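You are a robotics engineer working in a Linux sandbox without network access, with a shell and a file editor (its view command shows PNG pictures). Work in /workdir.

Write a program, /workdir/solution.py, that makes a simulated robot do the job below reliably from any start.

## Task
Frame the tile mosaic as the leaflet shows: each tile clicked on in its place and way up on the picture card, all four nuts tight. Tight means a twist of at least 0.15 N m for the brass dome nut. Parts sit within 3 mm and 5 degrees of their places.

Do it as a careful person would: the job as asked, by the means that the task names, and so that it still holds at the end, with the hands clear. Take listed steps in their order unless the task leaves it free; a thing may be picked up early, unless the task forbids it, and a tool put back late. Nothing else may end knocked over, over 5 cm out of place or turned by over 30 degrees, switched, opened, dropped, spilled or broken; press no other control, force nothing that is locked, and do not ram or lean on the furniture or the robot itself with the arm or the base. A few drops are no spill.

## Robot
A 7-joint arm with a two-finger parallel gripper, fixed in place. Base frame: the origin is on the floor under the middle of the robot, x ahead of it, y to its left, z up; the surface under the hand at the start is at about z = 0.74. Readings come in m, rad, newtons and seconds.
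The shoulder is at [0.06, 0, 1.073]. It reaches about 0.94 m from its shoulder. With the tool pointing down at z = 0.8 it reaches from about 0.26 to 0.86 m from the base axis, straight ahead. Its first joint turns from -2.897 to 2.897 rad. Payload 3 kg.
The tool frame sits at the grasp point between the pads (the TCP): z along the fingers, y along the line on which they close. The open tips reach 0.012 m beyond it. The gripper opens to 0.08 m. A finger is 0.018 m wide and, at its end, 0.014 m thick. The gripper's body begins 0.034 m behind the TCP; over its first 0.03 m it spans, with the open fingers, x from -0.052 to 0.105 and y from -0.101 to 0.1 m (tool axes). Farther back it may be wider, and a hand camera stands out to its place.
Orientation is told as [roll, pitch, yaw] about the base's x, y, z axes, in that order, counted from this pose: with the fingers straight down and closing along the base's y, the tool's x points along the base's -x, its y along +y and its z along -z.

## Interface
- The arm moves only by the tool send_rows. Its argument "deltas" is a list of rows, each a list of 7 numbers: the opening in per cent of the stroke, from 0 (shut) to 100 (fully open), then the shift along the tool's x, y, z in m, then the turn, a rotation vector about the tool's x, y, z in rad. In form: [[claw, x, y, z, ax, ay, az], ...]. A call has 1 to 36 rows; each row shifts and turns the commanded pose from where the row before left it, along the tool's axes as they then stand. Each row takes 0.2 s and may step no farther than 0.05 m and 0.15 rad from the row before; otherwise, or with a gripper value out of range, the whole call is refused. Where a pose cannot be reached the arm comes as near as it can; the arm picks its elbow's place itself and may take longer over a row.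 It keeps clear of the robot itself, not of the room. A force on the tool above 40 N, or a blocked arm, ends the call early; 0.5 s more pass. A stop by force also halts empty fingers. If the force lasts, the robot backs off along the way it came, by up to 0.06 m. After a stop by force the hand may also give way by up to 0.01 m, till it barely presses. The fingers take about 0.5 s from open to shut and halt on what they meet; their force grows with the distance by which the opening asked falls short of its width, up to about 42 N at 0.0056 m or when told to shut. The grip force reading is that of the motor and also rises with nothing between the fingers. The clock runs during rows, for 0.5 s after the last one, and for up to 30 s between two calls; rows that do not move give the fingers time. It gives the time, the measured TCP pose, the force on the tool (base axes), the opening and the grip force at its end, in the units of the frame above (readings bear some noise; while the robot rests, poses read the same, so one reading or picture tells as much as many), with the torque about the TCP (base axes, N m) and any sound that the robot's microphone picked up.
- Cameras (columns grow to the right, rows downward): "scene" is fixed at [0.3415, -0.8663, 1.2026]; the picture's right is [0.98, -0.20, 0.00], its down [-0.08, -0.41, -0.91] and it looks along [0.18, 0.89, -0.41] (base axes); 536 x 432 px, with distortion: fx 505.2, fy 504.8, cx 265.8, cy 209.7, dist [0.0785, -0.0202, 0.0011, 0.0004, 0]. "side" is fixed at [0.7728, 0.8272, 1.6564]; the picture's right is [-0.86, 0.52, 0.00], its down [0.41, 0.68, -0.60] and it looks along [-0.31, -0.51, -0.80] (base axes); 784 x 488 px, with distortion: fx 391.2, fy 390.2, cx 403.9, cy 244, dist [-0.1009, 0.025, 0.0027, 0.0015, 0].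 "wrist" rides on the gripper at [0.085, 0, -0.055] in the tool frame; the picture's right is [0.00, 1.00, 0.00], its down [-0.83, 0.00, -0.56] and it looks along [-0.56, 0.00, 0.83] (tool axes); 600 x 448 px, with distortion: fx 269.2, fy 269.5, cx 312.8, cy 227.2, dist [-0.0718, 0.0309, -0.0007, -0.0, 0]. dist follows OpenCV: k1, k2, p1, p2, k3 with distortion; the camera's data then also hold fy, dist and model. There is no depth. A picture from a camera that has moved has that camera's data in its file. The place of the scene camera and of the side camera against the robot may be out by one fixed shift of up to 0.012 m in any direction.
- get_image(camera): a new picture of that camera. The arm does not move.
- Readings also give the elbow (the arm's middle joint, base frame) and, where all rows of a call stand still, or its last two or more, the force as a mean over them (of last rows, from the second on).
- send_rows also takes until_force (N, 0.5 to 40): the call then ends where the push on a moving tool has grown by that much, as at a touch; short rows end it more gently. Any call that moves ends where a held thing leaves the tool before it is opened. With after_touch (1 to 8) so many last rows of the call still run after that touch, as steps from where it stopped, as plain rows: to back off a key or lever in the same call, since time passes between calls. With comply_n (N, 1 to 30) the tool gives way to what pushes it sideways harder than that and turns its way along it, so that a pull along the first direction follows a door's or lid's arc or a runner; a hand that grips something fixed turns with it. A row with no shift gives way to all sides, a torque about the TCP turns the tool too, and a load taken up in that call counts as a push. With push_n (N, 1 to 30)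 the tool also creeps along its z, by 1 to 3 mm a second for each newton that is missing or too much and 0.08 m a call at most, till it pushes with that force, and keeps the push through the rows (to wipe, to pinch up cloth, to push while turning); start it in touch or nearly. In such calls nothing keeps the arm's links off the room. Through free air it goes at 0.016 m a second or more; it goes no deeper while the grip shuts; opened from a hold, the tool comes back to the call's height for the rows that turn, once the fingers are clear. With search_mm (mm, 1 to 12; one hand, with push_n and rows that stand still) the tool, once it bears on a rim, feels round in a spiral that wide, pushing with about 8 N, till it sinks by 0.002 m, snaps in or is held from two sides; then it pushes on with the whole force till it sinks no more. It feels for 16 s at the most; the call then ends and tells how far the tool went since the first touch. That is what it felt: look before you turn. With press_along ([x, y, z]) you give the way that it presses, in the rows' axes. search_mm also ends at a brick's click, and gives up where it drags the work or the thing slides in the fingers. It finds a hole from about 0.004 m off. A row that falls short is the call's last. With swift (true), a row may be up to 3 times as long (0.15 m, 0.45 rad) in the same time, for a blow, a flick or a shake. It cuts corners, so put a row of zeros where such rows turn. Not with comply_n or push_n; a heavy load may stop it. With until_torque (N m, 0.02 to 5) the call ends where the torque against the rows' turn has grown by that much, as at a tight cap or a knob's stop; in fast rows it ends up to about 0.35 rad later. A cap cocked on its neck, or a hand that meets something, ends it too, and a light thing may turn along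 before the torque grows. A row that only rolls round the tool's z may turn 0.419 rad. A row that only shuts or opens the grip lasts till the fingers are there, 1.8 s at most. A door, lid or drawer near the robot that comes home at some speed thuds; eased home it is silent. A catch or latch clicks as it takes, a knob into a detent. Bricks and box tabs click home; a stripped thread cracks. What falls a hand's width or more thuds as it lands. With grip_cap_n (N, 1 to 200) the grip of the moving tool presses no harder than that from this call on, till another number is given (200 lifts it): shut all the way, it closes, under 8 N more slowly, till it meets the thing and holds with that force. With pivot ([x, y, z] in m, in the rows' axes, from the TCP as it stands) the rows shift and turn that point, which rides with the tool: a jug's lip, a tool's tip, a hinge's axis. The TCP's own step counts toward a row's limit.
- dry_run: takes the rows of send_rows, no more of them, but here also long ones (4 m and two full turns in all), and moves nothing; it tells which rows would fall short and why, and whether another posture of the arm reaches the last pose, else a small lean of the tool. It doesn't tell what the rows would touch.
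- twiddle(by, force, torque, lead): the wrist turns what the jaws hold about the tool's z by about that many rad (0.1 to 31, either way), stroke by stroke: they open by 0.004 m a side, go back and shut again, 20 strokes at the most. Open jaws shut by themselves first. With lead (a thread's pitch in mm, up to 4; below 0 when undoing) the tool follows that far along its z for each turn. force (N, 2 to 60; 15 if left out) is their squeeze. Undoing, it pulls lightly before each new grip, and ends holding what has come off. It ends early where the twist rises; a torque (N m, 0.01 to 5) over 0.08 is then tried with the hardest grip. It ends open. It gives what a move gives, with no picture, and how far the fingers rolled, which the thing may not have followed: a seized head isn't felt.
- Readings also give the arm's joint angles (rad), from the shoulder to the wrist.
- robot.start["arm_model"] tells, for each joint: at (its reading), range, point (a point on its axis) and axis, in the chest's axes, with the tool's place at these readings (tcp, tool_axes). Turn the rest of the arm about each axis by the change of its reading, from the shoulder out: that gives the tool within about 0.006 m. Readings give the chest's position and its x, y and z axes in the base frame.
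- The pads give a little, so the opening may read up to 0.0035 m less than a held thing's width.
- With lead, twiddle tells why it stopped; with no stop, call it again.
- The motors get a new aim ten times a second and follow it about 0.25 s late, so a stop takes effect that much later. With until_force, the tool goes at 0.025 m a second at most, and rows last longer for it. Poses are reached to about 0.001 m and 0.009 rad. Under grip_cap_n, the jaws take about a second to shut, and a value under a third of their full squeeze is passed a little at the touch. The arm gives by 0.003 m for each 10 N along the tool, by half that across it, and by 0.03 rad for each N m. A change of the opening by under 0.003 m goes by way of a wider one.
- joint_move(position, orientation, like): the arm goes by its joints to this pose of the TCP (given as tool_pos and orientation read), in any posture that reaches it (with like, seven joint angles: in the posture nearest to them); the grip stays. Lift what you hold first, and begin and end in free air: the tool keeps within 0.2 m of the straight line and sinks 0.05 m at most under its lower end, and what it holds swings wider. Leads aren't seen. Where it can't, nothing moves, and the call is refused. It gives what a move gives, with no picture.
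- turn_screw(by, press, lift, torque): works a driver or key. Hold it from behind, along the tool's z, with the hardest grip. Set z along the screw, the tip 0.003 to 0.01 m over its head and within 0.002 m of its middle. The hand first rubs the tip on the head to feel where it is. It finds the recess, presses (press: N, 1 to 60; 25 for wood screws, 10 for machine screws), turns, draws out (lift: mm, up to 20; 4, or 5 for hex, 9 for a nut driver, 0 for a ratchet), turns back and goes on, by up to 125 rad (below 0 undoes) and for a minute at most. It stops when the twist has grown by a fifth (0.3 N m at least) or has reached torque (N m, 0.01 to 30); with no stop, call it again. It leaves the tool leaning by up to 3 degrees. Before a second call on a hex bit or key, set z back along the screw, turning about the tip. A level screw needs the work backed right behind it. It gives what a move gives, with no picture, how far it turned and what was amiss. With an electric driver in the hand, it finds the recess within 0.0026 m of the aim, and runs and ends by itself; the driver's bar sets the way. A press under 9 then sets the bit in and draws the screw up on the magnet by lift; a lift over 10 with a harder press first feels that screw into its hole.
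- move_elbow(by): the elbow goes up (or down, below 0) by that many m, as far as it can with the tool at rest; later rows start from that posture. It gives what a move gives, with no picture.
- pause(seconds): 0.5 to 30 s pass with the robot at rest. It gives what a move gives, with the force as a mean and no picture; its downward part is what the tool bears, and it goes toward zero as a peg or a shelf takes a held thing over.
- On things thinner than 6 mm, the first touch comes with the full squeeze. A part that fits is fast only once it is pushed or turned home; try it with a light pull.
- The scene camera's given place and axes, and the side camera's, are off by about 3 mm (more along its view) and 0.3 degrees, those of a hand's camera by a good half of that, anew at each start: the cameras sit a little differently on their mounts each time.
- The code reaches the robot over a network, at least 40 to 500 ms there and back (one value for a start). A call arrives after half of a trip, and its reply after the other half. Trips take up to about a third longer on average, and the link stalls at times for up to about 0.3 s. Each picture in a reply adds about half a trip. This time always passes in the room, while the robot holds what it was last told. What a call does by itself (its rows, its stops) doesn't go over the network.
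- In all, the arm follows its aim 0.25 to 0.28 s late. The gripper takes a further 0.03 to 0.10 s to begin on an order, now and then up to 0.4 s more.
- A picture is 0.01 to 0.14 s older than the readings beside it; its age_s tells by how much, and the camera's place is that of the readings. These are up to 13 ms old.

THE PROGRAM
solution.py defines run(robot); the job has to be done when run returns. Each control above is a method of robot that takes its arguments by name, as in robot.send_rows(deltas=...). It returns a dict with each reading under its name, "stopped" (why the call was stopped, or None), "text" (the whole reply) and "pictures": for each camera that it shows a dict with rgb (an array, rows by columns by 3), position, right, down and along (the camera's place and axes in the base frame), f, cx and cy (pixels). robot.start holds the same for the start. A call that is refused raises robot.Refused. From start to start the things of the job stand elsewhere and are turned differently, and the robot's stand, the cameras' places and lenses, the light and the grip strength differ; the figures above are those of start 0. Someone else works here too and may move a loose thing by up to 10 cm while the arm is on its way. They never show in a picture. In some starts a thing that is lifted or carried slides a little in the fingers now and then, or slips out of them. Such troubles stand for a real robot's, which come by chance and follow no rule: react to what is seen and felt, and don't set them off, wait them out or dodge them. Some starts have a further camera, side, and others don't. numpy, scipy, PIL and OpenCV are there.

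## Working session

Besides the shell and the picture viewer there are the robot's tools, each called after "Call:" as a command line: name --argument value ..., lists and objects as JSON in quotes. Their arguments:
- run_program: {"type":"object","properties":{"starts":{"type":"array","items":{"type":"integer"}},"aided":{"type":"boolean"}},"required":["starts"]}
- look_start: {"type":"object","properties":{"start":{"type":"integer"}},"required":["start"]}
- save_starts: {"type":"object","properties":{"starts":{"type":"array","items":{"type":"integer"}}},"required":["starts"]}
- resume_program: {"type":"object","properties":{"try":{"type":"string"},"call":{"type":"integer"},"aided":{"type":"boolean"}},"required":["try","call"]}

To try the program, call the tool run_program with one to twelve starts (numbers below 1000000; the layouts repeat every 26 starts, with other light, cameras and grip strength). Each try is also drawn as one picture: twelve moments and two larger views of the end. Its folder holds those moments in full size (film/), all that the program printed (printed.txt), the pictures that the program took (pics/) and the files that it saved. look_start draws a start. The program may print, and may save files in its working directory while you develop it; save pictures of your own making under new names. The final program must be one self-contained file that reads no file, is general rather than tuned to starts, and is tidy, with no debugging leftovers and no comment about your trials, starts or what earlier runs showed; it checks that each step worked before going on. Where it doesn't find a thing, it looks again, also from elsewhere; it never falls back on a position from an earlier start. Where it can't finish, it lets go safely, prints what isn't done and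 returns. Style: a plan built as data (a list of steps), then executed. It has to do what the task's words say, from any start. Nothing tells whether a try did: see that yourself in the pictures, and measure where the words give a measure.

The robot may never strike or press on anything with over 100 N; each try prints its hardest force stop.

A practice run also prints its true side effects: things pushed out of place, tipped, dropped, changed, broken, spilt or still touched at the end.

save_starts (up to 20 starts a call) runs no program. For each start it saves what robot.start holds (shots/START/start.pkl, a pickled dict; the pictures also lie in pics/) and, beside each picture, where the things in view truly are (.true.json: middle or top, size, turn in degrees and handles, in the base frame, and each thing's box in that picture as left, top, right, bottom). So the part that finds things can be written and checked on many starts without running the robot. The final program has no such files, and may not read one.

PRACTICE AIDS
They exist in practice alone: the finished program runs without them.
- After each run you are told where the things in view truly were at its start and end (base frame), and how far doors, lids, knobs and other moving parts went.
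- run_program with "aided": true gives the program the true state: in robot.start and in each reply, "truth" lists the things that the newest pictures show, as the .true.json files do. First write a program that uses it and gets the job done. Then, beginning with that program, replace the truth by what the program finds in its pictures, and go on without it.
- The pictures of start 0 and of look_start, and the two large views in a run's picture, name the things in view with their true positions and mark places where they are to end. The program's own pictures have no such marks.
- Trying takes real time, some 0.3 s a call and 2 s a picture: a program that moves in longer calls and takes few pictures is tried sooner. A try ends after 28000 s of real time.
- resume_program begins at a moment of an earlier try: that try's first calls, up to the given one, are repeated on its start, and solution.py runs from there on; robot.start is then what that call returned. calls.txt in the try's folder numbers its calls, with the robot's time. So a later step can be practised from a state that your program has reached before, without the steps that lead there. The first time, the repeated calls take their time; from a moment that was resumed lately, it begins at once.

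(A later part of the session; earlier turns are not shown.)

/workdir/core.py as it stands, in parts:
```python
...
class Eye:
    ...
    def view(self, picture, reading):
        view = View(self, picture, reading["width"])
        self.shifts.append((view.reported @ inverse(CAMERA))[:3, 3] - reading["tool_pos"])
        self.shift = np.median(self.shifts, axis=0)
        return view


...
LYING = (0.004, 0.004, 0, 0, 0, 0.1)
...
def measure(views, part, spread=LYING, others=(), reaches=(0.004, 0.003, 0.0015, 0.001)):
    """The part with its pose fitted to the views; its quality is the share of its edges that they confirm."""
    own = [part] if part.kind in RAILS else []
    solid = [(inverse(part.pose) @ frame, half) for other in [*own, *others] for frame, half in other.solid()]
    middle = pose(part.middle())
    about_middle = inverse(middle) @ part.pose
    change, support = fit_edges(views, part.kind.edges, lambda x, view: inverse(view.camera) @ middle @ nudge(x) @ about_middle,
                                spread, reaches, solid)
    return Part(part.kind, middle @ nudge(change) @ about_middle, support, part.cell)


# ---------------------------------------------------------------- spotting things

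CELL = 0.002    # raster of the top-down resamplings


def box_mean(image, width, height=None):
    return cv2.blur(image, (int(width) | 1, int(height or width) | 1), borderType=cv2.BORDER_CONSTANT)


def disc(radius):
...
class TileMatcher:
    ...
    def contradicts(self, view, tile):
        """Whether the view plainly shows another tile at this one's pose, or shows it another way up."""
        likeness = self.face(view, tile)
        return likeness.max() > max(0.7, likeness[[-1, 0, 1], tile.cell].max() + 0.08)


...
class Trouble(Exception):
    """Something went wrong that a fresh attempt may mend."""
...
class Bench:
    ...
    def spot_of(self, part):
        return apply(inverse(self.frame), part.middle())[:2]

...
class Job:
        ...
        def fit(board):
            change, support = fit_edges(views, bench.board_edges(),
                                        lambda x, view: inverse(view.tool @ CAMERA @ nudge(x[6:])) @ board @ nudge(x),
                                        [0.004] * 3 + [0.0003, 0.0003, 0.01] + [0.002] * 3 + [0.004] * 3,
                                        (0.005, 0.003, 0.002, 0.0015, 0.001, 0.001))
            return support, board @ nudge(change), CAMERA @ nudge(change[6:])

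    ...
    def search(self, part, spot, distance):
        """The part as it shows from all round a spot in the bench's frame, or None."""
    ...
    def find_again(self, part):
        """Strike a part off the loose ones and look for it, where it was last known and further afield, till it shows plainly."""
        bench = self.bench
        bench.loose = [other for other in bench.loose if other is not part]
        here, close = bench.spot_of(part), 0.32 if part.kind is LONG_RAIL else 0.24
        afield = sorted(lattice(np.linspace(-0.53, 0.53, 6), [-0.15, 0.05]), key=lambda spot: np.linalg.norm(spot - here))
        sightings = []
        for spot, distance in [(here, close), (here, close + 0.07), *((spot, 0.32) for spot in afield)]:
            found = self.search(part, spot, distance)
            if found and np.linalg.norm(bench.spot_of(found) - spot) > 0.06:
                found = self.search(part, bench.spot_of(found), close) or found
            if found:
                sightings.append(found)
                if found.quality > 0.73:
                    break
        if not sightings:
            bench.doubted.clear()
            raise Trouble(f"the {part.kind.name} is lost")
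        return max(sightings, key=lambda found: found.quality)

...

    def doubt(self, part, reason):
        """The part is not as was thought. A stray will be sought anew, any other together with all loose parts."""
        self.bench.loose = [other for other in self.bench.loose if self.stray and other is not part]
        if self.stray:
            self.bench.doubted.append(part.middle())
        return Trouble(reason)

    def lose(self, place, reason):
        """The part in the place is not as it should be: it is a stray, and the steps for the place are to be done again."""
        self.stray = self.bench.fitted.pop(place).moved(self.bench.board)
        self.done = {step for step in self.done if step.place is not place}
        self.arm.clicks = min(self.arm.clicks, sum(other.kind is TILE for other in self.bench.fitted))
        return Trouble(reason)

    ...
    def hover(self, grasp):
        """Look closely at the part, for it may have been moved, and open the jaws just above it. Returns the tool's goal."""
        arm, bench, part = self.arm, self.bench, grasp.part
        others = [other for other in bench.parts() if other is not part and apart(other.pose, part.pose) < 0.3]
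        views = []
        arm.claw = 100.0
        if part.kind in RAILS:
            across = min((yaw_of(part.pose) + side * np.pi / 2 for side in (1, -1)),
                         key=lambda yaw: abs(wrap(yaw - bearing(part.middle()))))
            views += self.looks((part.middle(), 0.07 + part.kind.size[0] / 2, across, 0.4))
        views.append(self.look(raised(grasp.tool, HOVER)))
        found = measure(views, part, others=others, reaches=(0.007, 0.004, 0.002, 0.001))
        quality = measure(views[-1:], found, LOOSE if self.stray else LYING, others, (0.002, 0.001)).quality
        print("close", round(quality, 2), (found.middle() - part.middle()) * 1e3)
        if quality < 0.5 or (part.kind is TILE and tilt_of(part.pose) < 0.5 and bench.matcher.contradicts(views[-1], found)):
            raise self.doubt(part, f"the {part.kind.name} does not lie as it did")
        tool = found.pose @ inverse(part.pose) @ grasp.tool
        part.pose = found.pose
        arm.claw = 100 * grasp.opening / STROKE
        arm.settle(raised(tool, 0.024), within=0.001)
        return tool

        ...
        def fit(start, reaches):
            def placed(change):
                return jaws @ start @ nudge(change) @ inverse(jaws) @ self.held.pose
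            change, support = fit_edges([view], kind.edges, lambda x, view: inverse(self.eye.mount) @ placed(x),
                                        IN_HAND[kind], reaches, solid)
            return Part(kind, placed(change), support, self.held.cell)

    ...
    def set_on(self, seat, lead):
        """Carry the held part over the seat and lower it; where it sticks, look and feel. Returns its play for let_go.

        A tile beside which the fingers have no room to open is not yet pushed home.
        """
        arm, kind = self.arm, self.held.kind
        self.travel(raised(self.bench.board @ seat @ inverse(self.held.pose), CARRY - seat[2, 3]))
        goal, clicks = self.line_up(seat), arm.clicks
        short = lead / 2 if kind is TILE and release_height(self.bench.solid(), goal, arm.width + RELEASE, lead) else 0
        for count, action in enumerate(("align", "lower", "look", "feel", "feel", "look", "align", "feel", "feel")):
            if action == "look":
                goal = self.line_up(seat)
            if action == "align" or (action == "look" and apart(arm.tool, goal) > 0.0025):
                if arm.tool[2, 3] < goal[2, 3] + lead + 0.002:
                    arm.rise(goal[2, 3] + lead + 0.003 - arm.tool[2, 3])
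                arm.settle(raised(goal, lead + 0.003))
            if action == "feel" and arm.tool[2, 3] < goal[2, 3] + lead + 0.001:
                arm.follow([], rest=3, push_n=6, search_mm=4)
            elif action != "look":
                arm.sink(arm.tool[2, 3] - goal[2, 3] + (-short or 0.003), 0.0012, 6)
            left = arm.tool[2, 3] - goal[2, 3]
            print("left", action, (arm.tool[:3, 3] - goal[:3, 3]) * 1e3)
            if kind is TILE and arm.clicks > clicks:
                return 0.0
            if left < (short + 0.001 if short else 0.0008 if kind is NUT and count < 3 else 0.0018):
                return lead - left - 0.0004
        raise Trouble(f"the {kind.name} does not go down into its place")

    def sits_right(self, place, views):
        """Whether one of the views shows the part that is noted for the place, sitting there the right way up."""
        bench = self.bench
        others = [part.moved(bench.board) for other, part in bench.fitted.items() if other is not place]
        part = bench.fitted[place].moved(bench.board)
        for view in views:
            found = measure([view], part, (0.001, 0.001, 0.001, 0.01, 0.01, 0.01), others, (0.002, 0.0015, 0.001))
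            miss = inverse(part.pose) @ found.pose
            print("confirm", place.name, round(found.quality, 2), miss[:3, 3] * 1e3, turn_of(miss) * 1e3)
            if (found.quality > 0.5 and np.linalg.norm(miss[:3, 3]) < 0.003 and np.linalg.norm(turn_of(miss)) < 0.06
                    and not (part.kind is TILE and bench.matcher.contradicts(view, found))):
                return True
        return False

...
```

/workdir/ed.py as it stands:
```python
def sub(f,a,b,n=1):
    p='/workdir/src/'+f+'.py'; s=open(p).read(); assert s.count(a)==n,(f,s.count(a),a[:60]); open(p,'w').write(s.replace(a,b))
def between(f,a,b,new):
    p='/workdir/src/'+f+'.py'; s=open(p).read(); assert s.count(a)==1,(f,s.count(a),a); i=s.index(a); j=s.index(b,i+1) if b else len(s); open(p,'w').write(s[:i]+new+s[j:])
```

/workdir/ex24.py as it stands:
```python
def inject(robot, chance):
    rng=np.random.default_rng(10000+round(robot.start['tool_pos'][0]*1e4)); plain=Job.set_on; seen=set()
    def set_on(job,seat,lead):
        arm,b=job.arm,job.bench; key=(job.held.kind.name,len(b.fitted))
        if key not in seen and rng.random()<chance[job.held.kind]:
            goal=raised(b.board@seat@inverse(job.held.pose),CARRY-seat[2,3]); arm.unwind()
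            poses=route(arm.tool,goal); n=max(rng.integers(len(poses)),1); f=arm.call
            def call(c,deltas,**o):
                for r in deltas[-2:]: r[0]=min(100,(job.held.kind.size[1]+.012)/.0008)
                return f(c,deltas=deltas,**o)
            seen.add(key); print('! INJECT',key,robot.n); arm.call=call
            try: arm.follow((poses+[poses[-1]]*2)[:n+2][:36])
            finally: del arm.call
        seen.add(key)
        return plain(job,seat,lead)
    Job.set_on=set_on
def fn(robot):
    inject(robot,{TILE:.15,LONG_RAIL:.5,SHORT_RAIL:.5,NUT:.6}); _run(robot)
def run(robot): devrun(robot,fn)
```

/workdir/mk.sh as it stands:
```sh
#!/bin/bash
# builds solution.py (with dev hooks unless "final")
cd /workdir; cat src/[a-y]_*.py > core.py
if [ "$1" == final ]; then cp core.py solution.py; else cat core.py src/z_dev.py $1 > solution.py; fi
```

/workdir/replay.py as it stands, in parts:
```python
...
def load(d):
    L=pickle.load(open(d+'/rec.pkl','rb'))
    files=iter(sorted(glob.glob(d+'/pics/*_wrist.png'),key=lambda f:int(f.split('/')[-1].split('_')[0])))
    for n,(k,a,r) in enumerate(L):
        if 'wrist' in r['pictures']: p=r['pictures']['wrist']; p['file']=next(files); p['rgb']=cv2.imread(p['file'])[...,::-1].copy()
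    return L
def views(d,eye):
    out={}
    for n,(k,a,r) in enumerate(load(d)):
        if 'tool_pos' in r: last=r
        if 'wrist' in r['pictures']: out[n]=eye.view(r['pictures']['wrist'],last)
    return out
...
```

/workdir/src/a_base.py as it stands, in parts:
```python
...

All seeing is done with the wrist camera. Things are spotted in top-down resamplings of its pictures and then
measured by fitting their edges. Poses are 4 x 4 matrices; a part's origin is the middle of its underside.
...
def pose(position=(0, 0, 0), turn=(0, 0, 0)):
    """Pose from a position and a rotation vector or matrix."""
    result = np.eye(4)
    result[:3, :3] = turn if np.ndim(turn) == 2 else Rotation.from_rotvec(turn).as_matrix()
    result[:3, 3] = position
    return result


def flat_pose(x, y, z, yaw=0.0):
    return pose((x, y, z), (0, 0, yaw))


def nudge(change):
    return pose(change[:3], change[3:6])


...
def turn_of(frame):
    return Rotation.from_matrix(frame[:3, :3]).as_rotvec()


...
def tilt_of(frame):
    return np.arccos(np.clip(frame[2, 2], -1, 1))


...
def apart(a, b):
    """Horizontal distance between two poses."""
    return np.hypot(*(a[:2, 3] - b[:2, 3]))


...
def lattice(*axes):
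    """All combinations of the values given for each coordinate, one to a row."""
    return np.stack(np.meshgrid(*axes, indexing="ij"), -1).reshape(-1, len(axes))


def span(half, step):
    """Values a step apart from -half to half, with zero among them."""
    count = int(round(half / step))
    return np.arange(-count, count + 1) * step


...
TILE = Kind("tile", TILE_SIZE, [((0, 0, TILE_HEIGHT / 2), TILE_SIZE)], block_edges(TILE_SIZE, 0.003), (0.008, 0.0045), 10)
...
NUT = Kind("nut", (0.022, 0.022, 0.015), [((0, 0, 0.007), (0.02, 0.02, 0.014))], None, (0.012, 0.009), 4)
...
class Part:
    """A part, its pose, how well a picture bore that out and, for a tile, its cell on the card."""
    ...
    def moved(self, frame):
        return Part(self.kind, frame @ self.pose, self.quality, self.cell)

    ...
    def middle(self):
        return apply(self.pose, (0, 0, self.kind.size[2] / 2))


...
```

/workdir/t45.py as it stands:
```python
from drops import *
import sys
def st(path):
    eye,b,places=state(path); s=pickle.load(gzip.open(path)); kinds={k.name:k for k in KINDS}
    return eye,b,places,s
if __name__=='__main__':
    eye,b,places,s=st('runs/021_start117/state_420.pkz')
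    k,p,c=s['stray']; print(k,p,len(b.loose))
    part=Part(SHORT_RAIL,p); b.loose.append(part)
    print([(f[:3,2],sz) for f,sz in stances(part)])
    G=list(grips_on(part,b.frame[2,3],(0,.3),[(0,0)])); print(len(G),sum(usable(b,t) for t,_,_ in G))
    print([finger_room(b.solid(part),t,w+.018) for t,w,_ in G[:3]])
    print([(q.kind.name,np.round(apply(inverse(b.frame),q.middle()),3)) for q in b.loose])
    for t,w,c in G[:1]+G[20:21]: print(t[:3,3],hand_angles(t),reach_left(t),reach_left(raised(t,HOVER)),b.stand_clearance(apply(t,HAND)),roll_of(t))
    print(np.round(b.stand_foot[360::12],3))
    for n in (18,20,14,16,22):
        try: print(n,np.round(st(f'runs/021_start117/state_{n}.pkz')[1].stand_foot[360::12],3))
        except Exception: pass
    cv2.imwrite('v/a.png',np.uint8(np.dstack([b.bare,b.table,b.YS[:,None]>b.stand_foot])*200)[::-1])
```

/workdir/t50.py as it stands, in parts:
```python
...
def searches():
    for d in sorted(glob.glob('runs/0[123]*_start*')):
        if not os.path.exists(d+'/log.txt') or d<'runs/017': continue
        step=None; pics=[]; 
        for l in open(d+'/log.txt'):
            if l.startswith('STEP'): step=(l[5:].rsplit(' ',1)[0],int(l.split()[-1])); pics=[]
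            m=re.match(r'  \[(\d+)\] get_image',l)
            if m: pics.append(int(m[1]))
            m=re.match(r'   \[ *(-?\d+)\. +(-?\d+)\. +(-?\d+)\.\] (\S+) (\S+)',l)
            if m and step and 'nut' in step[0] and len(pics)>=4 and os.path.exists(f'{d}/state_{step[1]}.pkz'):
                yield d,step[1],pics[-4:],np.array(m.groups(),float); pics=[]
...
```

View /workdir/v/a.png

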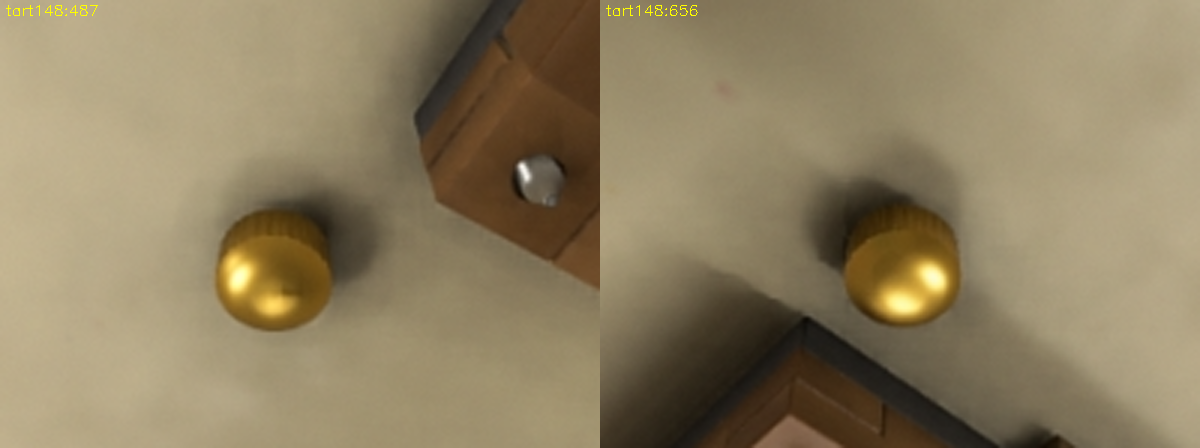

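```bash
cd /workdir && cat > t53.py <<'EOF'
from t45 import *
import re,os,multiprocessing as mp
cv2.setNumThreads(1)
def f(d):
    L=load(d); out=[]; step=None; g=None
    for l in open(d+'/log.txt'):
        if l.startswith('STEP'): step=(l[5:].rsplit(' ',1)[0],int(l.split()[-1]))
        m=re.match(r'  \[(\d+)\] get_image',l)
        if m: n=int(m[1])
        if l.startswith('grasp') and 'nut' in l: g=(' True ' in l,np.array(re.search(r'\[(.*?)\]',l.replace('None','').split(' True ')[-1])[1].split(),float)) if ' True ' in l else None
        if l.startswith('close') and 'nut' in step[0] and g and os.path.exists(f'{d}/state_{step[1]}.pkz'):
            eye,b,places,s=st(f'{d}/state_{step[1]}.pkz'); v=eye.view(L[n][2]['pictures']['wrist'],L[n-1][2])
            p=Part(NUT,flat_pose(*g[1][:2],b.frame[2,3])); T=[t for t in L[n][2].get('truth',[]) if 'nut' in t['name']]
            t=min(T,key=lambda t:np.hypot(*(np.array(t['centre'][:2])-g[1][:2])),default=None)
            a=measure([v],p,reaches=(.007,.004,.002,.001)); c=measure([v],p,reaches=(.003,.002,.001,.001))
            e=max((measure([v],p.moved(pose((x,y,0))),reaches=(.003,.002,.001,.001)) for x,y in lattice(span(.004,.004),span(.004,.004))),key=lambda q:q.quality)
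            err=lambda q: np.round(np.hypot(*(q.middle()[:2]-t['centre'][:2]))*1e3,1) if t else None
            if min(a.quality,c.quality,e.quality)<.88: out.append(f'{d[-7:]} {n} tilt {t and t["tilt"]} start {err(p)} wide {a.quality:.2f} {err(a)} narrow {c.quality:.2f} {err(c)} multi {e.quality:.2f} {err(e)}')
    return out
for r in mp.Pool(2).imap(f,sorted(glob.glob('runs/03[56]_*')+glob.glob('runs/02[01]_*'))): print('\n'.join(r),end='\n'*bool(r))
EOF
python3 t53.py
```

```text
tart134 647 tilt 0 start 4.3 wide 0.92 0.5 narrow 0.52 2.9 multi 0.94 0.5
tart148 487 tilt 0 start 4.9 wide 0.54 2.8 narrow 0.52 2.8 multi 0.98 0.4
tart139 94 tilt 90 start 2.8 wide 0.52 4.9 narrow 0.52 4.7 multi 0.65 5.5
tart139 107 tilt 90 start 3.2 wide 0.54 3.7 narrow 0.40 1.6 multi 0.52 7.4
tart139 198 tilt 90 start 2.2 wide 0.67 1.7 narrow 0.50 1.6 multi 0.62 1.5
```

```bash
cd /workdir && cat runs/0{2,3}*_start*/log.txt | awk '/^left/{l=$0} /^release/ && l{print l; l=""} /^!/{l=""}' | tr -d '[]' | awk '{printf "%.1f\n", sqrt($3*$3+$4*$4)}' | sort -n | tail -15 | tr '\n' ' '; cat > e3.py <<'EOF'
from ed import *
sub('g_job','''        found = measure(views, part, others=others, reaches=(0.007, 0.004, 0.002, 0.001))
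''','''        found = measure_with_care(views, part, others)
''')
sub('g_job','''        if quality < 0.5 or (part.kind is TILE and tilt_of(part.pose) < 0.5 and bench.matcher.contradicts(views[-1], found)):
''','''        if quality < (0.72 if part.kind is NUT else 0.5) or (part.kind is TILE and tilt_of(part.pose) < 0.5
                                                             and bench.matcher.contradicts(views[-1], found)):
''')
sub('b_view','''    return Part(part.kind, middle @ nudge(change) @ about_middle, support, part.cell)
''','''    return Part(part.kind, middle @ nudge(change) @ about_middle, support, part.cell)


def measure_with_care(views, part, others):
    """A poor fit may have caught on a gleam or a shadow; it is then begun anew from places all round."""
    found = measure(views, part, LYING, others, (0.007, 0.004, 0.002, 0.001))
    if found.quality > 0.85:
        return found
    best = max((measure(views, part.moved(pose(shift)), LYING, others, (0.003, 0.002, 0.001, 0.001))
                for shift in lattice(span(0.004, 0.004), span(0.004, 0.004), [0])), key=lambda fit: fit.quality)
    return best if best.quality > found.quality + 0.1 else found
''')
sub('g_job','''            if found and np.linalg.norm(bench.spot_of(found) - spot) > 0.06:
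''','''            if found and (distance > close or np.linalg.norm(bench.spot_of(found) - spot) > 0.06):
''')
between('g_job','''    def doubt(''','''    def lose(''','''    def doubt(self, part, reason):
        """The part is not as was thought. A stray or a nut, which may lie any way up, will be sought alone, others all together."""
        if self.stray:
            self.bench.doubted.append(part.middle())
        elif part.kind is NUT:
            self.stray = part
        self.bench.loose = [other for other in self.bench.loose if self.stray and other is not part]
        return Trouble(reason)

''')
sub('g_job','''            if left < (short + 0.001 if short else 0.0008 if kind is NUT and count < 3 else 0.0018):
''','''            near_enough = short + 0.001 if short else 0.0008 if kind is NUT and count < 3 else 0.0018
            if left < near_enough and apart(arm.tool, goal) < 0.004:
''')
sub('g_job','''found.quality > 0.5 and np.linalg.norm(miss[:3, 3]) < 0.003 and np.linalg.norm(turn_of(miss)) < 0.06
''','''found.quality > (0.6 if part.kind is NUT else 0.5)
                    and np.linalg.norm(miss[:3, 3]) < 0.003 and np.linalg.norm(turn_of(miss)) < 0.06
''')
EOF
python3 e3.py; ./mk.sh ex24.py; python3 -c "import core"
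```

```text
1.4 1.4 1.4 1.4 1.6 1.7 1.7 1.7 1.7 1.8 2.4 3.5 3.8 4.4 5.1 
```

```bash
cd /workdir && ./mk.sh
```

```text
(no output)
```

Call:
run_program --starts '[208,209,210,211,213,219,220,222,225,227,229,230]'

```text
start 208: the program ran to its end; ended at 1359 s after 668 calls; force stops 0; side effects: none; picture: runs/037_start208/film.png
truly, at the start (base frame, m): long frame rail middle [0.423, 0.177, 0.75], turned -90.0 degrees; short frame rail middle [0.634, 0.407, 0.75], turned -6.0 degrees; long frame rail middle [0.472, 0.103, 0.75], turned -88.0 degrees; short frame rail middle [0.676, -0.102, 0.75], turned -8.0 degrees; brass dome nut middle [0.394, 0.599, 0.747], turned -141.0 degrees; brass dome nut middle [0.412, 0.55, 0.747], turned 152.0 degrees; brass dome nut middle [0.424, -0.22, 0.747], turned 51.0 degrees; brass dome nut middle [0.522, -0.273, 0.747], turned -130.0 degrees; red poured tile middle [0.601, -0.4, 0.746], turned 86.0 degrees; orange poured tile middle [0.638, 0.499, 0.746], turned 60.0 degrees; yellow poured tile middle [0.629, -0.263, 0.746], turned -139.0 degrees; green poured tile middle [0.485, 0.423, 0.746], turned 4.0 degrees; teal poured tile middle [0.624, 0.662, 0.746], turned 58.0 degrees; purple poured tile middle [0.492, -0.154, 0.746], turned -62.0 degrees; pink poured tile middle [0.517, 0.626, 0.746], turned -124.0 degrees; white poured tile middle [0.432, -0.35, 0.746], turned -155.0 degrees
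truly, at the end (base frame, m): long frame rail middle [0.54, 0.15, 0.762], turned -90.0 degrees; short frame rail middle [0.625, 0.335, 0.762], turned 0.0 degrees; long frame rail middle [0.71, 0.151, 0.762], turned -90.0 degrees; short frame rail middle [0.626, -0.033, 0.762], turned 0.0 degrees; brass dome nut middle [0.709, 0.335, 0.779], turned 170.0 degrees; brass dome nut middle [0.539, 0.334, 0.779], turned 94.0 degrees; brass dome nut middle [0.541, -0.034, 0.779], turned 49.0 degrees; brass dome nut middle [0.711, -0.033, 0.779], turned -139.0 degrees; red poured tile middle [0.658, 0.283, 0.764], turned -90.0 degrees; orange poured tile middle [0.658, 0.217, 0.764], turned -90.0 degrees; yellow poured tile middle [0.658, 0.151, 0.764], turned -90.0 degrees; green poured tile middle [0.658, 0.085, 0.764], turned -89.0 degrees; teal poured tile middle [0.658, 0.019, 0.764], turned -89.0 degrees; purple poured tile middle [0.592, 0.282, 0.764], turned -90.0 degrees; pink poured tile middle [0.592, 0.216, 0.764], turned -90.0 degrees; white poured tile middle [0.592, 0.15, 0.764], turned -90.0 degrees
! click on tile 2 of the bottom row: the jaws shut to 0.000 m, not on the tile
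! The mosaic is framed.

start 209: the program ran to its end; ended at 1583 s after 713 calls; force stops 0; side effects: none; picture: runs/037_start209/film.png
truly, at the start (base frame, m): long frame rail middle [0.307, 0.218, 0.75], turned -89.0 degrees; short frame rail middle [0.558, 0.339, 0.75], turned 4.0 degrees; long frame rail middle [0.372, 0.016, 0.75], turned -94.0 degrees; short frame rail middle [0.522, -0.148, 0.75], turned -1.0 degrees; brass dome nut middle [0.291, 0.452, 0.747], turned -59.0 degrees; brass dome nut middle [0.443, 0.5, 0.747], turned -47.0 degrees; brass dome nut middle [0.297, -0.092, 0.747], turned 177.0 degrees; brass dome nut middle [0.367, -0.419, 0.747], turned 121.0 degrees; red poured tile middle [0.66, -0.277, 0.746], turned -136.0 degrees; orange poured tile middle [0.595, 0.512, 0.746], turned 8.0 degrees; yellow poured tile middle [0.514, -0.414, 0.746], turned -167.0 degrees; green poured tile middle [0.402, 0.361, 0.746], turned -65.0 degrees; teal poured tile middle [0.532, 0.413, 0.746], turned -49.0 degrees; purple poured tile middle [0.325, -0.24, 0.746], turned -106.0 degrees; pink poured tile middle [0.364, 0.51, 0.746], turned -37.0 degrees; white poured tile middle [0.529, -0.318, 0.746], turned 106.0 degrees
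truly, at the end (base frame, m): long frame rail middle [0.44, 0.099, 0.762], turned -90.0 degrees; short frame rail middle [0.526, 0.282, 0.762], turned 0.0 degrees; long frame rail middle [0.61, 0.098, 0.762], turned -90.0 degrees; short frame rail middle [0.524, -0.086, 0.762], turned 0.0 degrees; brass dome nut middle [0.439, -0.085, 0.779], turned -151.0 degrees; brass dome nut middle [0.44, 0.283, 0.779], turned -98.0 degrees; brass dome nut middle [0.61, 0.283, 0.779], turned -141.0 degrees; brass dome nut middle [0.609, -0.085, 0.779], turned 144.0 degrees; red poured tile middle [0.558, 0.231, 0.764], turned -90.0 degrees; orange poured tile middle [0.558, 0.165, 0.764], turned -91.0 degrees; yellow poured tile middle [0.558, 0.099, 0.764], turned -90.0 degrees; green poured tile middle [0.558, 0.033, 0.764], turned -90.0 degrees; teal poured tile middle [0.557, -0.033, 0.764], turned -91.0 degrees; purple poured tile middle [0.492, 0.231, 0.764], turned -90.0 degrees; pink poured tile middle [0.492, 0.165, 0.764], turned -90.0 degrees; white poured tile middle [0.492, 0.099, 0.764], turned -90.0 degrees
! click on tile 1 of the top row: the part has slipped from the jaws
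! click on tile 4 of the bottom row: the part has slipped from the jaws
! lay the left rail: the part has slipped from the jaws
! The mosaic is framed.

start 210: the program ran to its end; ended at 1355 s after 632 calls; force stops 0; side effects: none; picture: runs/037_start210/film.png
truly, at the start (base frame, m): long frame rail middle [0.348, -0.236, 0.75], turned -136.0 degrees; short frame rail middle [0.721, -0.231, 0.75], turned -42.0 degrees; long frame rail middle [0.413, -0.24, 0.75], turned -134.0 degrees; short frame rail middle [0.249, -0.549, 0.75], turned -144.0 degrees; brass dome nut middle [0.606, -0.032, 0.747], turned 180.0 degrees; brass dome nut middle [0.765, 0.037, 0.747], turned 51.0 degrees; brass dome nut middle [0.213, -0.467, 0.747], turned 67.0 degrees; brass dome nut middle [0.271, -0.43, 0.747], turned 120.0 degrees; red poured tile middle [0.343, -0.731, 0.746], turned -67.0 degrees; orange poured tile middle [0.735, -0.125, 0.746], turned 27.0 degrees; yellow poured tile middle [0.117, -0.464, 0.746], turned -64.0 degrees; green poured tile middle [0.785, -0.039, 0.746], turned 169.0 degrees; teal poured tile middle [0.793, -0.198, 0.746], turned -73.0 degrees; purple poured tile middle [0.057, -0.618, 0.746], turned 85.0 degrees; pink poured tile middle [0.844, -0.099, 0.746], turned -110.0 degrees; white poured tile middle [0.128, -0.676, 0.746], turned 26.0 degrees
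truly, at the end (base frame, m): long frame rail middle [0.451, -0.312, 0.762], turned -135.0 degrees; short frame rail middle [0.641, -0.241, 0.762], turned -45.0 degrees; long frame rail middle [0.573, -0.431, 0.762], turned -135.0 degrees; short frame rail middle [0.383, -0.503, 0.762], turned -45.0 degrees; brass dome nut middle [0.581, -0.181, 0.779], turned 127.0 degrees; brass dome nut middle [0.702, -0.3, 0.779], turned 16.0 degrees; brass dome nut middle [0.322, -0.443, 0.779], turned 75.0 degrees; brass dome nut middle [0.443, -0.562, 0.779], turned 92.0 degrees; red poured tile middle [0.628, -0.301, 0.764], turned -135.0 degrees; orange poured tile middle [0.582, -0.348, 0.764], turned -135.0 degrees; yellow poured tile middle [0.536, -0.395, 0.764], turned -135.0 degrees; green poured tile middle [0.489, -0.441, 0.764], turned -135.0 degrees; teal poured tile middle [0.443, -0.488, 0.764], turned -135.0 degrees; purple poured tile middle [0.581, -0.254, 0.764], turned -135.0 degrees; pink poured tile middle [0.535, -0.301, 0.764], turned -135.0 degrees; white poured tile middle [0.489, -0.348, 0.764], turned -135.0 degrees
! click on tile 4 of the bottom row: the part has slipped from the jaws
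! lay the left rail: the short rail does not go down into its place
! The mosaic is framed.

start 211: the program ran to its end; ended at 1878 s after 774 calls; force stops 0; side effects: none; picture: runs/037_start211/film.png
truly, at the start (base frame, m): long frame rail middle [0.338, -0.303, 0.75], turned -135.0 degrees; short frame rail middle [0.73, -0.262, 0.75], turned -61.0 degrees; long frame rail middle [0.394, -0.336, 0.75], turned -133.0 degrees; short frame rail middle [0.357, -0.622, 0.75], turned -45.0 degrees; brass dome nut middle [0.702, 0.045, 0.747], turned -18.0 degrees; brass dome nut middle [0.595, -0.172, 0.747], turned 139.0 degrees; brass dome nut middle [0.138, -0.801, 0.747], turned 88.0 degrees; brass dome nut middle [0.349, -0.721, 0.747], turned -162.0 degrees; red poured tile middle [0.153, -0.535, 0.746], turned -163.0 degrees; orange poured tile middle [0.791, -0.192, 0.746], turned -60.0 degrees; yellow poured tile middle [0.232, -0.698, 0.746], turned 38.0 degrees; green poured tile middle [0.619, -0.045, 0.746], turned 73.0 degrees; teal poured tile middle [0.774, -0.051, 0.746], turned -48.0 degrees; purple poured tile middle [0.108, -0.684, 0.746], turned 116.0 degrees; pink poured tile middle [0.538, -0.108, 0.746], turned -145.0 degrees; white poured tile middle [0.207, -0.596, 0.746], turned -139.0 degrees
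truly, at the end (base frame, m): long frame rail middle [0.453, -0.382, 0.762], turned -135.0 degrees; short frame rail middle [0.643, -0.312, 0.762], turned -45.0 degrees; long frame rail middle [0.574, -0.503, 0.762], turned -135.0 degrees; short frame rail middle [0.383, -0.572, 0.762], turned -45.0 degrees; brass dome nut middle [0.323, -0.511, 0.779], turned 66.0 degrees; brass dome nut middle [0.584, -0.252, 0.779], turned 112.0 degrees; brass dome nut middle [0.704, -0.372, 0.779], turned 147.0 degrees; brass dome nut middle [0.443, -0.632, 0.779], turned 170.0 degrees; red poured tile middle [0.63, -0.372, 0.764], turned -135.0 degrees; orange poured tile middle [0.584, -0.418, 0.764], turned -135.0 degrees; yellow poured tile middle [0.537, -0.465, 0.764], turned -135.0 degrees; green poured tile middle [0.49, -0.512, 0.764], turned -135.0 degrees; teal poured tile middle [0.444, -0.558, 0.764], turned -135.0 degrees; purple poured tile middle [0.584, -0.325, 0.764], turned -135.0 degrees; pink poured tile middle [0.537, -0.372, 0.764], turned -135.0 degrees; white poured tile middle [0.49, -0.418, 0.764], turned -135.0 degrees
! click on tile 3 of the top row: the jaws shut to 0.000 m, not on the tile
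! click on tile 2 of the bottom row: no tile for it lies on the table
! put on the bottom right nut: the nut does not sit right
! The mosaic is framed.

start 213: the program ran to its end; ended at 1326 s after 605 calls; force stops 0; side effects: none; picture: runs/037_start213/film.png
truly, at the start (base frame, m): long frame rail middle [0.402, 0.162, 0.75], turned -48.0 degrees; short frame rail middle [0.437, 0.496, 0.75], turned 54.0 degrees; long frame rail middle [0.497, 0.162, 0.75], turned -40.0 degrees; short frame rail middle [0.775, 0.144, 0.75], turned 41.0 degrees; brass dome nut middle [0.161, 0.538, 0.747], turned -161.0 degrees; brass dome nut middle [0.331, 0.38, 0.747], turned 39.0 degrees; brass dome nut middle [0.655, -0.012, 0.747], turned 56.0 degrees; brass dome nut middle [0.778, -0.063, 0.747], turned 155.0 degrees; red poured tile middle [0.873, 0.111, 0.746], turned -43.0 degrees; orange poured tile middle [0.246, 0.473, 0.746], turned 114.0 degrees; yellow poured tile middle [0.935, 0.002, 0.746], turned 57.0 degrees; green poured tile middle [0.216, 0.371, 0.746], turned 33.0 degrees; teal poured tile middle [0.263, 0.743, 0.746], turned 20.0 degrees; purple poured tile middle [0.671, -0.09, 0.746], turned -114.0 degrees; pink poured tile middle [0.336, 0.659, 0.746], turned 82.0 degrees; white poured tile middle [0.836, 0.032, 0.746], turned 172.0 degrees
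truly, at the end (base frame, m): long frame rail middle [0.644, 0.36, 0.762], turned -45.0 degrees; short frame rail middle [0.453, 0.429, 0.762], turned 45.0 degrees; long frame rail middle [0.524, 0.239, 0.762], turned -45.0 degrees; short frame rail middle [0.714, 0.169, 0.762], turned 45.0 degrees; brass dome nut middle [0.513, 0.49, 0.779], turned 146.0 degrees; brass dome nut middle [0.393, 0.369, 0.779], turned 11.0 degrees; brass dome nut middle [0.774, 0.23, 0.779], turned 44.0 degrees; brass dome nut middle [0.654, 0.11, 0.779], turned 159.0 degrees; red poured tile middle [0.513, 0.416, 0.764], turned -45.0 degrees; orange poured tile middle [0.56, 0.37, 0.764], turned -45.0 degrees; yellow poured tile middle [0.607, 0.323, 0.764], turned -45.0 degrees; green poured tile middle [0.654, 0.276, 0.764], turned -45.0 degrees; teal poured tile middle [0.7, 0.23, 0.764], turned -45.0 degrees; purple poured tile middle [0.467, 0.37, 0.764], turned -45.0 degrees; pink poured tile middle [0.514, 0.323, 0.764], turned -45.0 degrees; white poured tile middle [0.56, 0.276, 0.764], turned -45.0 degrees
! click on tile 1 of the bottom row: the jaws shut to 0.000 m, not on the tile
! The mosaic is framed.

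start 219: the program ran to its end; ended at 1549 s after 677 calls; force stops 0; side effects: none; picture: runs/037_start219/film.png
truly, at the start (base frame, m): long frame rail middle [0.321, -0.192, 0.75], turned -134.0 degrees; short frame rail middle [0.713, -0.212, 0.75], turned 49.0 degrees; long frame rail middle [0.328, -0.28, 0.75], turned -139.0 degrees; short frame rail middle [0.271, -0.533, 0.75], turned 136.0 degrees; brass dome nut middle [0.623, 0.076, 0.747], turned 142.0 degrees; brass dome nut middle [0.688, 0.117, 0.747], turned -64.0 degrees; brass dome nut middle [0.288, -0.655, 0.747], turned 89.0 degrees; brass dome nut middle [0.027, -0.522, 0.747], turned -51.0 degrees; red poured tile middle [0.12, -0.517, 0.746], turned 125.0 degrees; orange poured tile middle [0.688, -0.124, 0.746], turned -154.0 degrees; yellow poured tile middle [0.252, -0.806, 0.746], turned -169.0 degrees; green poured tile middle [0.529, -0.108, 0.746], turned 96.0 degrees; teal poured tile middle [0.867, -0.013, 0.746], turned -131.0 degrees; purple poured tile middle [0.207, -0.696, 0.746], turned -13.0 degrees; pink poured tile middle [0.769, -0.058, 0.746], turned 77.0 degrees; white poured tile middle [0.061, -0.436, 0.746], turned -69.0 degrees
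truly, at the end (base frame, m): long frame rail middle [0.503, -0.43, 0.762], turned -134.0 degrees; short frame rail middle [0.571, -0.239, 0.762], turned -44.0 degrees; long frame rail middle [0.381, -0.311, 0.762], turned -135.0 degrees; short frame rail middle [0.313, -0.502, 0.762], turned 136.0 degrees; brass dome nut middle [0.511, -0.18, 0.779], turned 95.0 degrees; brass dome nut middle [0.632, -0.299, 0.779], turned -126.0 degrees; brass dome nut middle [0.374, -0.561, 0.779], turned 53.0 degrees; brass dome nut middle [0.253, -0.442, 0.779], turned -49.0 degrees; red poured tile middle [0.558, -0.3, 0.764], turned -134.0 degrees; orange poured tile middle [0.512, -0.347, 0.764], turned -134.0 degrees; yellow poured tile middle [0.466, -0.394, 0.764], turned -135.0 degrees; green poured tile middle [0.42, -0.441, 0.764], turned -134.0 degrees; teal poured tile middle [0.373, -0.488, 0.764], turned -134.0 degrees; purple poured tile middle [0.511, -0.253, 0.764], turned -135.0 degrees; pink poured tile middle [0.465, -0.3, 0.764], turned -134.0 degrees; white poured tile middle [0.419, -0.347, 0.764], turned -135.0 degrees
! The mosaic is framed.

start 220: the program ran to its end; ended at 1300 s after 732 calls; force stops 0; side effects: none; picture: runs/037_start220/film.png
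truly, at the start (base frame, m): long frame rail middle [0.27, 0.32, 0.75], turned -46.0 degrees; short frame rail middle [0.229, 0.637, 0.75], turned 45.0 degrees; long frame rail middle [0.298, 0.383, 0.75], turned -46.0 degrees; short frame rail middle [0.604, 0.302, 0.75], turned 46.0 degrees; brass dome nut middle [0.123, 0.535, 0.747], turned -3.0 degrees; brass dome nut middle [0.036, 0.646, 0.747], turned 112.0 degrees; brass dome nut middle [0.472, 0.103, 0.747], turned -116.0 degrees; brass dome nut middle [0.699, 0.22, 0.747], turned -79.0 degrees; red poured tile middle [0.669, 0.271, 0.746], turned 36.0 degrees; orange poured tile middle [0.186, 0.766, 0.746], turned 20.0 degrees; yellow poured tile middle [0.623, 0.098, 0.746], turned 13.0 degrees; green poured tile middle [-0.014, 0.579, 0.746], turned 29.0 degrees; teal poured tile middle [0.126, 0.695, 0.746], turned -109.0 degrees; purple poured tile middle [0.62, -0.01, 0.746], turned -40.0 degrees; pink poured tile middle [0.106, 0.818, 0.746], turned -68.0 degrees; white poured tile middle [0.56, 0.031, 0.746], turned 53.0 degrees
truly, at the end (base frame, m): long frame rail middle [0.467, 0.537, 0.762], turned -45.0 degrees; short frame rail middle [0.277, 0.607, 0.762], turned 45.0 degrees; long frame rail middle [0.347, 0.416, 0.762], turned -45.0 degrees; short frame rail middle [0.538, 0.347, 0.762], turned 45.0 degrees; brass dome nut middle [0.217, 0.546, 0.779], turned -65.0 degrees; brass dome nut middle [0.336, 0.667, 0.779], turned 73.0 degrees; brass dome nut middle [0.478, 0.287, 0.779], turned -109.0 degrees; brass dome nut middle [0.598, 0.408, 0.779], turned 147.0 degrees; red poured tile middle [0.337, 0.593, 0.764], turned -45.0 degrees; orange poured tile middle [0.384, 0.547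, 0.764], turned -45.0 degrees; yellow poured tile middle [0.43, 0.501, 0.764], turned -44.0 degrees; green poured tile middle [0.477, 0.454, 0.764], turned -45.0 degrees; teal poured tile middle [0.524, 0.408, 0.764], turned -45.0 degrees; purple poured tile middle [0.29, 0.547, 0.764], turned -45.0 degrees; pink poured tile middle [0.337, 0.5, 0.764], turned -45.0 degrees; white poured tile middle [0.384, 0.454, 0.764], turned -44.0 degrees
! The mosaic is framed.

start 222: the program ran to its end; ended at 1194 s after 568 calls; force stops 0; side effects: none; picture: runs/037_start222/film.png
truly, at the start (base frame, m): long frame rail middle [0.36, 0.198, 0.75], turned -95.0 degrees; short frame rail middle [0.561, 0.405, 0.75], turned -2.0 degrees; long frame rail middle [0.43, 0.154, 0.75], turned -89.0 degrees; short frame rail middle [0.462, -0.094, 0.75], turned 177.0 degrees; brass dome nut middle [0.356, 0.47, 0.747], turned -1.0 degrees; brass dome nut middle [0.539, 0.548, 0.747], turned 157.0 degrees; brass dome nut middle [0.448, -0.27, 0.747], turned -40.0 degrees; brass dome nut middle [0.356, -0.149, 0.747], turned 36.0 degrees; red poured tile middle [0.628, -0.374, 0.746], turned -72.0 degrees; orange poured tile middle [0.605, 0.521, 0.746], turned 138.0 degrees; yellow poured tile middle [0.594, -0.241, 0.746], turned -79.0 degrees; green poured tile middle [0.414, 0.437, 0.746], turned -96.0 degrees; teal poured tile middle [0.641, 0.641, 0.746], turned 94.0 degrees; purple poured tile middle [0.699, -0.164, 0.746], turned 87.0 degrees; pink poured tile middle [0.358, 0.559, 0.746], turned -41.0 degrees; white poured tile middle [0.381, -0.253, 0.746], turned 114.0 degrees
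truly, at the end (base frame, m): long frame rail middle [0.66, 0.148, 0.762], turned -90.0 degrees; short frame rail middle [0.575, 0.332, 0.762], turned 0.0 degrees; long frame rail middle [0.49, 0.148, 0.762], turned -90.0 degrees; short frame rail middle [0.575, -0.036, 0.762], turned -180.0 degrees; brass dome nut middle [0.489, 0.333, 0.779], turned -56.0 degrees; brass dome nut middle [0.659, 0.333, 0.779], turned 127.0 degrees; brass dome nut middle [0.66, -0.035, 0.779], turned -12.0 degrees; brass dome nut middle [0.49, -0.035, 0.779], turned 39.0 degrees; red poured tile middle [0.607, 0.281, 0.764], turned -90.0 degrees; orange poured tile middle [0.607, 0.215, 0.764], turned -90.0 degrees; yellow poured tile middle [0.607, 0.149, 0.764], turned -90.0 degrees; green poured tile middle [0.607, 0.083, 0.764], turned -90.0 degrees; teal poured tile middle [0.608, 0.017, 0.764], turned -90.0 degrees; purple poured tile middle [0.541, 0.281, 0.764], turned -90.0 degrees; pink poured tile middle [0.541, 0.215, 0.764], turned -90.0 degrees; white poured tile middle [0.541, 0.149, 0.764], turned -90.0 degrees
! The mosaic is framed.

start 225: the program ran to its end; ended at 1535 s after 722 calls; force stops 0; side effects: none; picture: runs/037_start225/film.png
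truly, at the start (base frame, m): long frame rail middle [0.179, 0.312, 0.75], turned -45.0 degrees; short frame rail middle [0.238, 0.638, 0.75], turned 47.0 degrees; long frame rail middle [0.292, 0.289, 0.75], turned -51.0 degrees; short frame rail middle [0.542, 0.276, 0.75], turned 45.0 degrees; brass dome nut middle [0.274, 0.759, 0.747], turned -114.0 degrees; brass dome nut middle [0.092, 0.486, 0.747], turned 70.0 degrees; brass dome nut middle [0.51, 0.155, 0.747], turned 167.0 degrees; brass dome nut middle [0.517, 0.096, 0.747], turned -36.0 degrees; red poured tile middle [0.67, 0.263, 0.746], turned 122.0 degrees; orange poured tile middle [0.141, 0.701, 0.746], turned -176.0 degrees; yellow poured tile middle [0.624, 0.154, 0.746], turned -167.0 degrees; green poured tile middle [0.064, 0.764, 0.746], turned -102.0 degrees; teal poured tile middle [0.105, 0.596, 0.746], turned 118.0 degrees; purple poured tile middle [0.467, 0.032, 0.746], turned 105.0 degrees; pink poured tile middle [-0.079, 0.601, 0.746], turned -35.0 degrees; white poured tile middle [0.678, -0.009, 0.746], turned 176.0 degrees
truly, at the end (base frame, m): long frame rail middle [0.311, 0.382, 0.762], turned -45.0 degrees; short frame rail middle [0.501, 0.311, 0.762], turned 45.0 degrees; long frame rail middle [0.432, 0.502, 0.762], turned -45.0 degrees; short frame rail middle [0.242, 0.572, 0.762], turned 45.0 degrees; brass dome nut middle [0.302, 0.632, 0.779], turned -131.0 degrees; brass dome nut middle [0.181, 0.512, 0.779], turned 44.0 degrees; brass dome nut middle [0.561, 0.371, 0.779], turned 150.0 degrees; brass dome nut middle [0.441, 0.251, 0.779], turned -34.0 degrees; red poured tile middle [0.302, 0.558, 0.764], turned -45.0 degrees; orange poured tile middle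 [0.348, 0.511, 0.764], turned -46.0 degrees; yellow poured tile middle [0.395, 0.465, 0.764], turned -45.0 degrees; green poured tile middle [0.441, 0.418, 0.764], turned -45.0 degrees; teal poured tile middle [0.488, 0.371, 0.764], turned -45.0 degrees; purple poured tile middle [0.255, 0.512, 0.764], turned -45.0 degrees; pink poured tile middle [0.301, 0.465, 0.764], turned -45.0 degrees; white poured tile middle [0.348, 0.418, 0.764], turned -45.0 degrees
! click on tile 1 of the top row: the part has slipped from the jaws
! click on tile 3 of the top row: the part has slipped from the jaws
! lay the left rail: the part has slipped from the jaws
! The mosaic is framed.

start 227: the program ran to its end; ended at 2006 s after 898 calls; force stops 0; side effects: none; picture: runs/037_start227/film.png
truly, at the start (base frame, m): long frame rail middle [0.212, 0.259, 0.75], turned -45.0 degrees; short frame rail middle [0.256, 0.632, 0.75], turned 55.0 degrees; long frame rail middle [0.295, 0.27, 0.75], turned -53.0 degrees; short frame rail middle [0.627, 0.269, 0.75], turned -142.0 degrees; brass dome nut middle [-0.001, 0.53, 0.747], turned -151.0 degrees; brass dome nut middle [0.125, 0.42, 0.747], turned -31.0 degrees; brass dome nut middle [0.825, 0.04, 0.747], turned 49.0 degrees; brass dome nut middle [0.582, 0.03, 0.747], turned -131.0 degrees; red poured tile middle [0.475, 0.089, 0.746], turned -124.0 degrees; orange poured tile middle [0.061, 0.613, 0.746], turned 120.0 degrees; yellow poured tile middle [0.548, 0.138, 0.746], turned -20.0 degrees; green poured tile middle [0.101, 0.703, 0.746], turned -138.0 degrees; teal poured tile middle [0.016, 0.748, 0.746], turned -151.0 degrees; purple poured tile middle [0.57, -0.044, 0.746], turned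 -70.0 degrees; pink poured tile middle [0.246, 0.766, 0.746], turned 67.0 degrees; white poured tile middle [0.744, 0.059, 0.746], turned 141.0 degrees
truly, at the end (base frame, m): long frame rail middle [0.346, 0.347, 0.762], turned -45.0 degrees; short frame rail middle [0.277, 0.537, 0.762], turned 45.0 degrees; long frame rail middle [0.467, 0.466, 0.762], turned -45.0 degrees; short frame rail middle [0.537, 0.275, 0.762], turned -135.0 degrees; brass dome nut middle [0.338, 0.597, 0.779], turned 153.0 degrees; brass dome nut middle [0.217, 0.477, 0.779], turned -90.0 degrees; brass dome nut middle [0.476, 0.216, 0.779], turned 47.0 degrees; brass dome nut middle [0.597, 0.335, 0.779], turned -144.0 degrees; red poured tile middle [0.337, 0.523, 0.764], turned -45.0 degrees; orange poured tile middle [0.384, 0.476, 0.764], turned -46.0 degrees; yellow poured tile middle [0.43, 0.429, 0.764], turned -45.0 degrees; green poured tile middle [0.477, 0.382, 0.764], turned -46.0 degrees; teal poured tile middle [0.523, 0.336, 0.764], turned -45.0 degrees; purple poured tile middle [0.29, 0.477, 0.764], turned -46.0 degrees; pink poured tile middle [0.337, 0.43, 0.764], turned -45.0 degrees; white poured tile middle [0.383, 0.383, 0.764], turned -45.0 degrees
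! click on tile 3 of the top row: the part has slipped from the jaws
! click on tile 3 of the top row: the jaws shut to 0.000 m, not on the tile
! click on tile 3 of the top row: the part has slipped from the jaws
! click on tile 3 of the bottom row: the part has slipped from the jaws
! click on tile 3 of the bottom row: the part has slipped from the jaws
! lay the bottom rail: no long rail for it lies on the table
! lay the left rail: the short rail does not go down into its place
! The mosaic is framed.

start 229: the program ran to its end; ended at 1267 s after 610 calls; force stops 1, the hardest at 40 N; side effects: none; picture: runs/037_start229/film.png
truly, at the start (base frame, m): long frame rail middle [0.377, 0.168, 0.75], turned -45.0 degrees; short frame rail middle [0.301, 0.56, 0.75], turned 64.0 degrees; long frame rail middle [0.406, 0.257, 0.75], turned -48.0 degrees; short frame rail middle [0.646, 0.165, 0.75], turned 51.0 degrees; brass dome nut middle [0.3, 0.659, 0.747], turned 39.0 degrees; brass dome nut middle [0.15, 0.593, 0.747], turned 162.0 degrees; brass dome nut middle [0.56, 0.066, 0.747], turned 93.0 degrees; brass dome nut middle [0.861, 0.22, 0.747], turned 74.0 degrees; red poured tile middle [0.874, 0.14, 0.746], turned -167.0 degrees; orange poured tile middle [0.217, 0.427, 0.746], turned -27.0 degrees; yellow poured tile middle [0.849, 0.046, 0.746], turned 72.0 degrees; green poured tile middle [0.091, 0.525, 0.746], turned 47.0 degrees; teal poured tile middle [0.108, 0.681, 0.746], turned -107.0 degrees; purple poured tile middle [0.637, -0.034, 0.746], turned 5.0 degrees; pink poured tile middle [0.003, 0.589, 0.746], turned -95.0 degrees; white poured tile middle [0.718, 0.09, 0.746], turned 42.0 degrees
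truly, at the end (base frame, m): long frame rail middle [0.453, 0.31, 0.762], turned -45.0 degrees; short frame rail middle [0.384, 0.501, 0.762], turned 45.0 degrees; long frame rail middle [0.574, 0.431, 0.762], turned -45.0 degrees; short frame rail middle [0.643, 0.24, 0.762], turned 45.0 degrees; brass dome nut middle [0.323, 0.441, 0.779], turned -17.0 degrees; brass dome nut middle [0.582, 0.18, 0.779], turned 85.0 degrees; brass dome nut middle [0.703, 0.3, 0.779], turned 79.0 degrees; brass dome nut middle [0.443, 0.561, 0.779], turned 96.0 degrees; red poured tile middle [0.443, 0.487, 0.764], turned -45.0 degrees; orange poured tile middle [0.49, 0.441, 0.764], turned -45.0 degrees; yellow poured tile middle [0.536, 0.394, 0.764], turned -45.0 degrees; green poured tile middle [0.583, 0.347, 0.764], turned -45.0 degrees; teal poured tile middle [0.629, 0.3, 0.764], turned -45.0 degrees; purple poured tile middle [0.396, 0.441, 0.764], turned -45.0 degrees; pink poured tile middle [0.443, 0.394, 0.764], turned -45.0 degrees; white poured tile middle [0.489, 0.347, 0.764], turned -45.0 degrees
! click on tile 5 of the top row: the part has slipped from the jaws
! click on tile 2 of the bottom row: the part has slipped from the jaws
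! The mosaic is framed.

start 230: the program ran to its end; ended at 1166 s after 587 calls; force stops 0; side effects: none; picture: runs/037_start230/film.png
truly, at the start (base frame, m): long frame rail middle [0.361, -0.128, 0.75], turned -134.0 degrees; short frame rail middle [0.621, -0.143, 0.75], turned -43.0 degrees; long frame rail middle [0.361, -0.251, 0.75], turned -138.0 degrees; short frame rail middle [0.322, -0.518, 0.75], turned -39.0 degrees; brass dome nut middle [0.657, 0.037, 0.747], turned -133.0 degrees; brass dome nut middle [0.529, -0.048, 0.747], turned 164.0 degrees; brass dome nut middle [0.312, -0.644, 0.747], turned -153.0 degrees; brass dome nut middle [0.097, -0.387, 0.747], turned -11.0 degrees; red poured tile middle [0.122, -0.591, 0.746], turned -110.0 degrees; orange poured tile middle [0.715, -0.121, 0.746], turned 32.0 degrees; yellow poured tile middle [0.276, -0.576, 0.746], turned -53.0 degrees; green poured tile middle [0.629, -0.022, 0.746], turned 39.0 degrees; teal poured tile middle [0.809, -0.032, 0.746], turned -41.0 degrees; purple poured tile middle [0.223, -0.704, 0.746], turned 25.0 degrees; pink poured tile middle [0.802, 0.109, 0.746], turned -164.0 degrees; white poured tile middle [0.161, -0.43, 0.746], turned 136.0 degrees
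truly, at the end (base frame, m): long frame rail middle [0.536, -0.396, 0.762], turned -135.0 degrees; short frame rail middle [0.607, -0.207, 0.762], turned -45.0 degrees; long frame rail middle [0.417, -0.276, 0.762], turned -135.0 degrees; short frame rail middle [0.346, -0.465, 0.762], turned -45.0 degrees; brass dome nut middle [0.667, -0.267, 0.779], turned -171.0 degrees; brass dome nut middle [0.548, -0.146, 0.779], turned 122.0 degrees; brass dome nut middle [0.406, -0.526, 0.779], turned 175.0 degrees; brass dome nut middle [0.286, -0.405, 0.779], turned -7.0 degrees; red poured tile middle [0.594, -0.267, 0.764], turned -135.0 degrees; orange poured tile middle [0.547, -0.313, 0.764], turned -136.0 degrees; yellow poured tile middle [0.5, -0.36, 0.764], turned -135.0 degrees; green poured tile middle [0.453, -0.406, 0.764], turned -135.0 degrees; teal poured tile middle [0.406, -0.453, 0.764], turned -135.0 degrees; purple poured tile middle [0.547, -0.22, 0.764], turned -135.0 degrees; pink poured tile middle [0.501, -0.266, 0.764], turned -135.0 degrees; white poured tile middle [0.454, -0.313, 0.764], turned -136.0 degrees
! The mosaic is framed.
```

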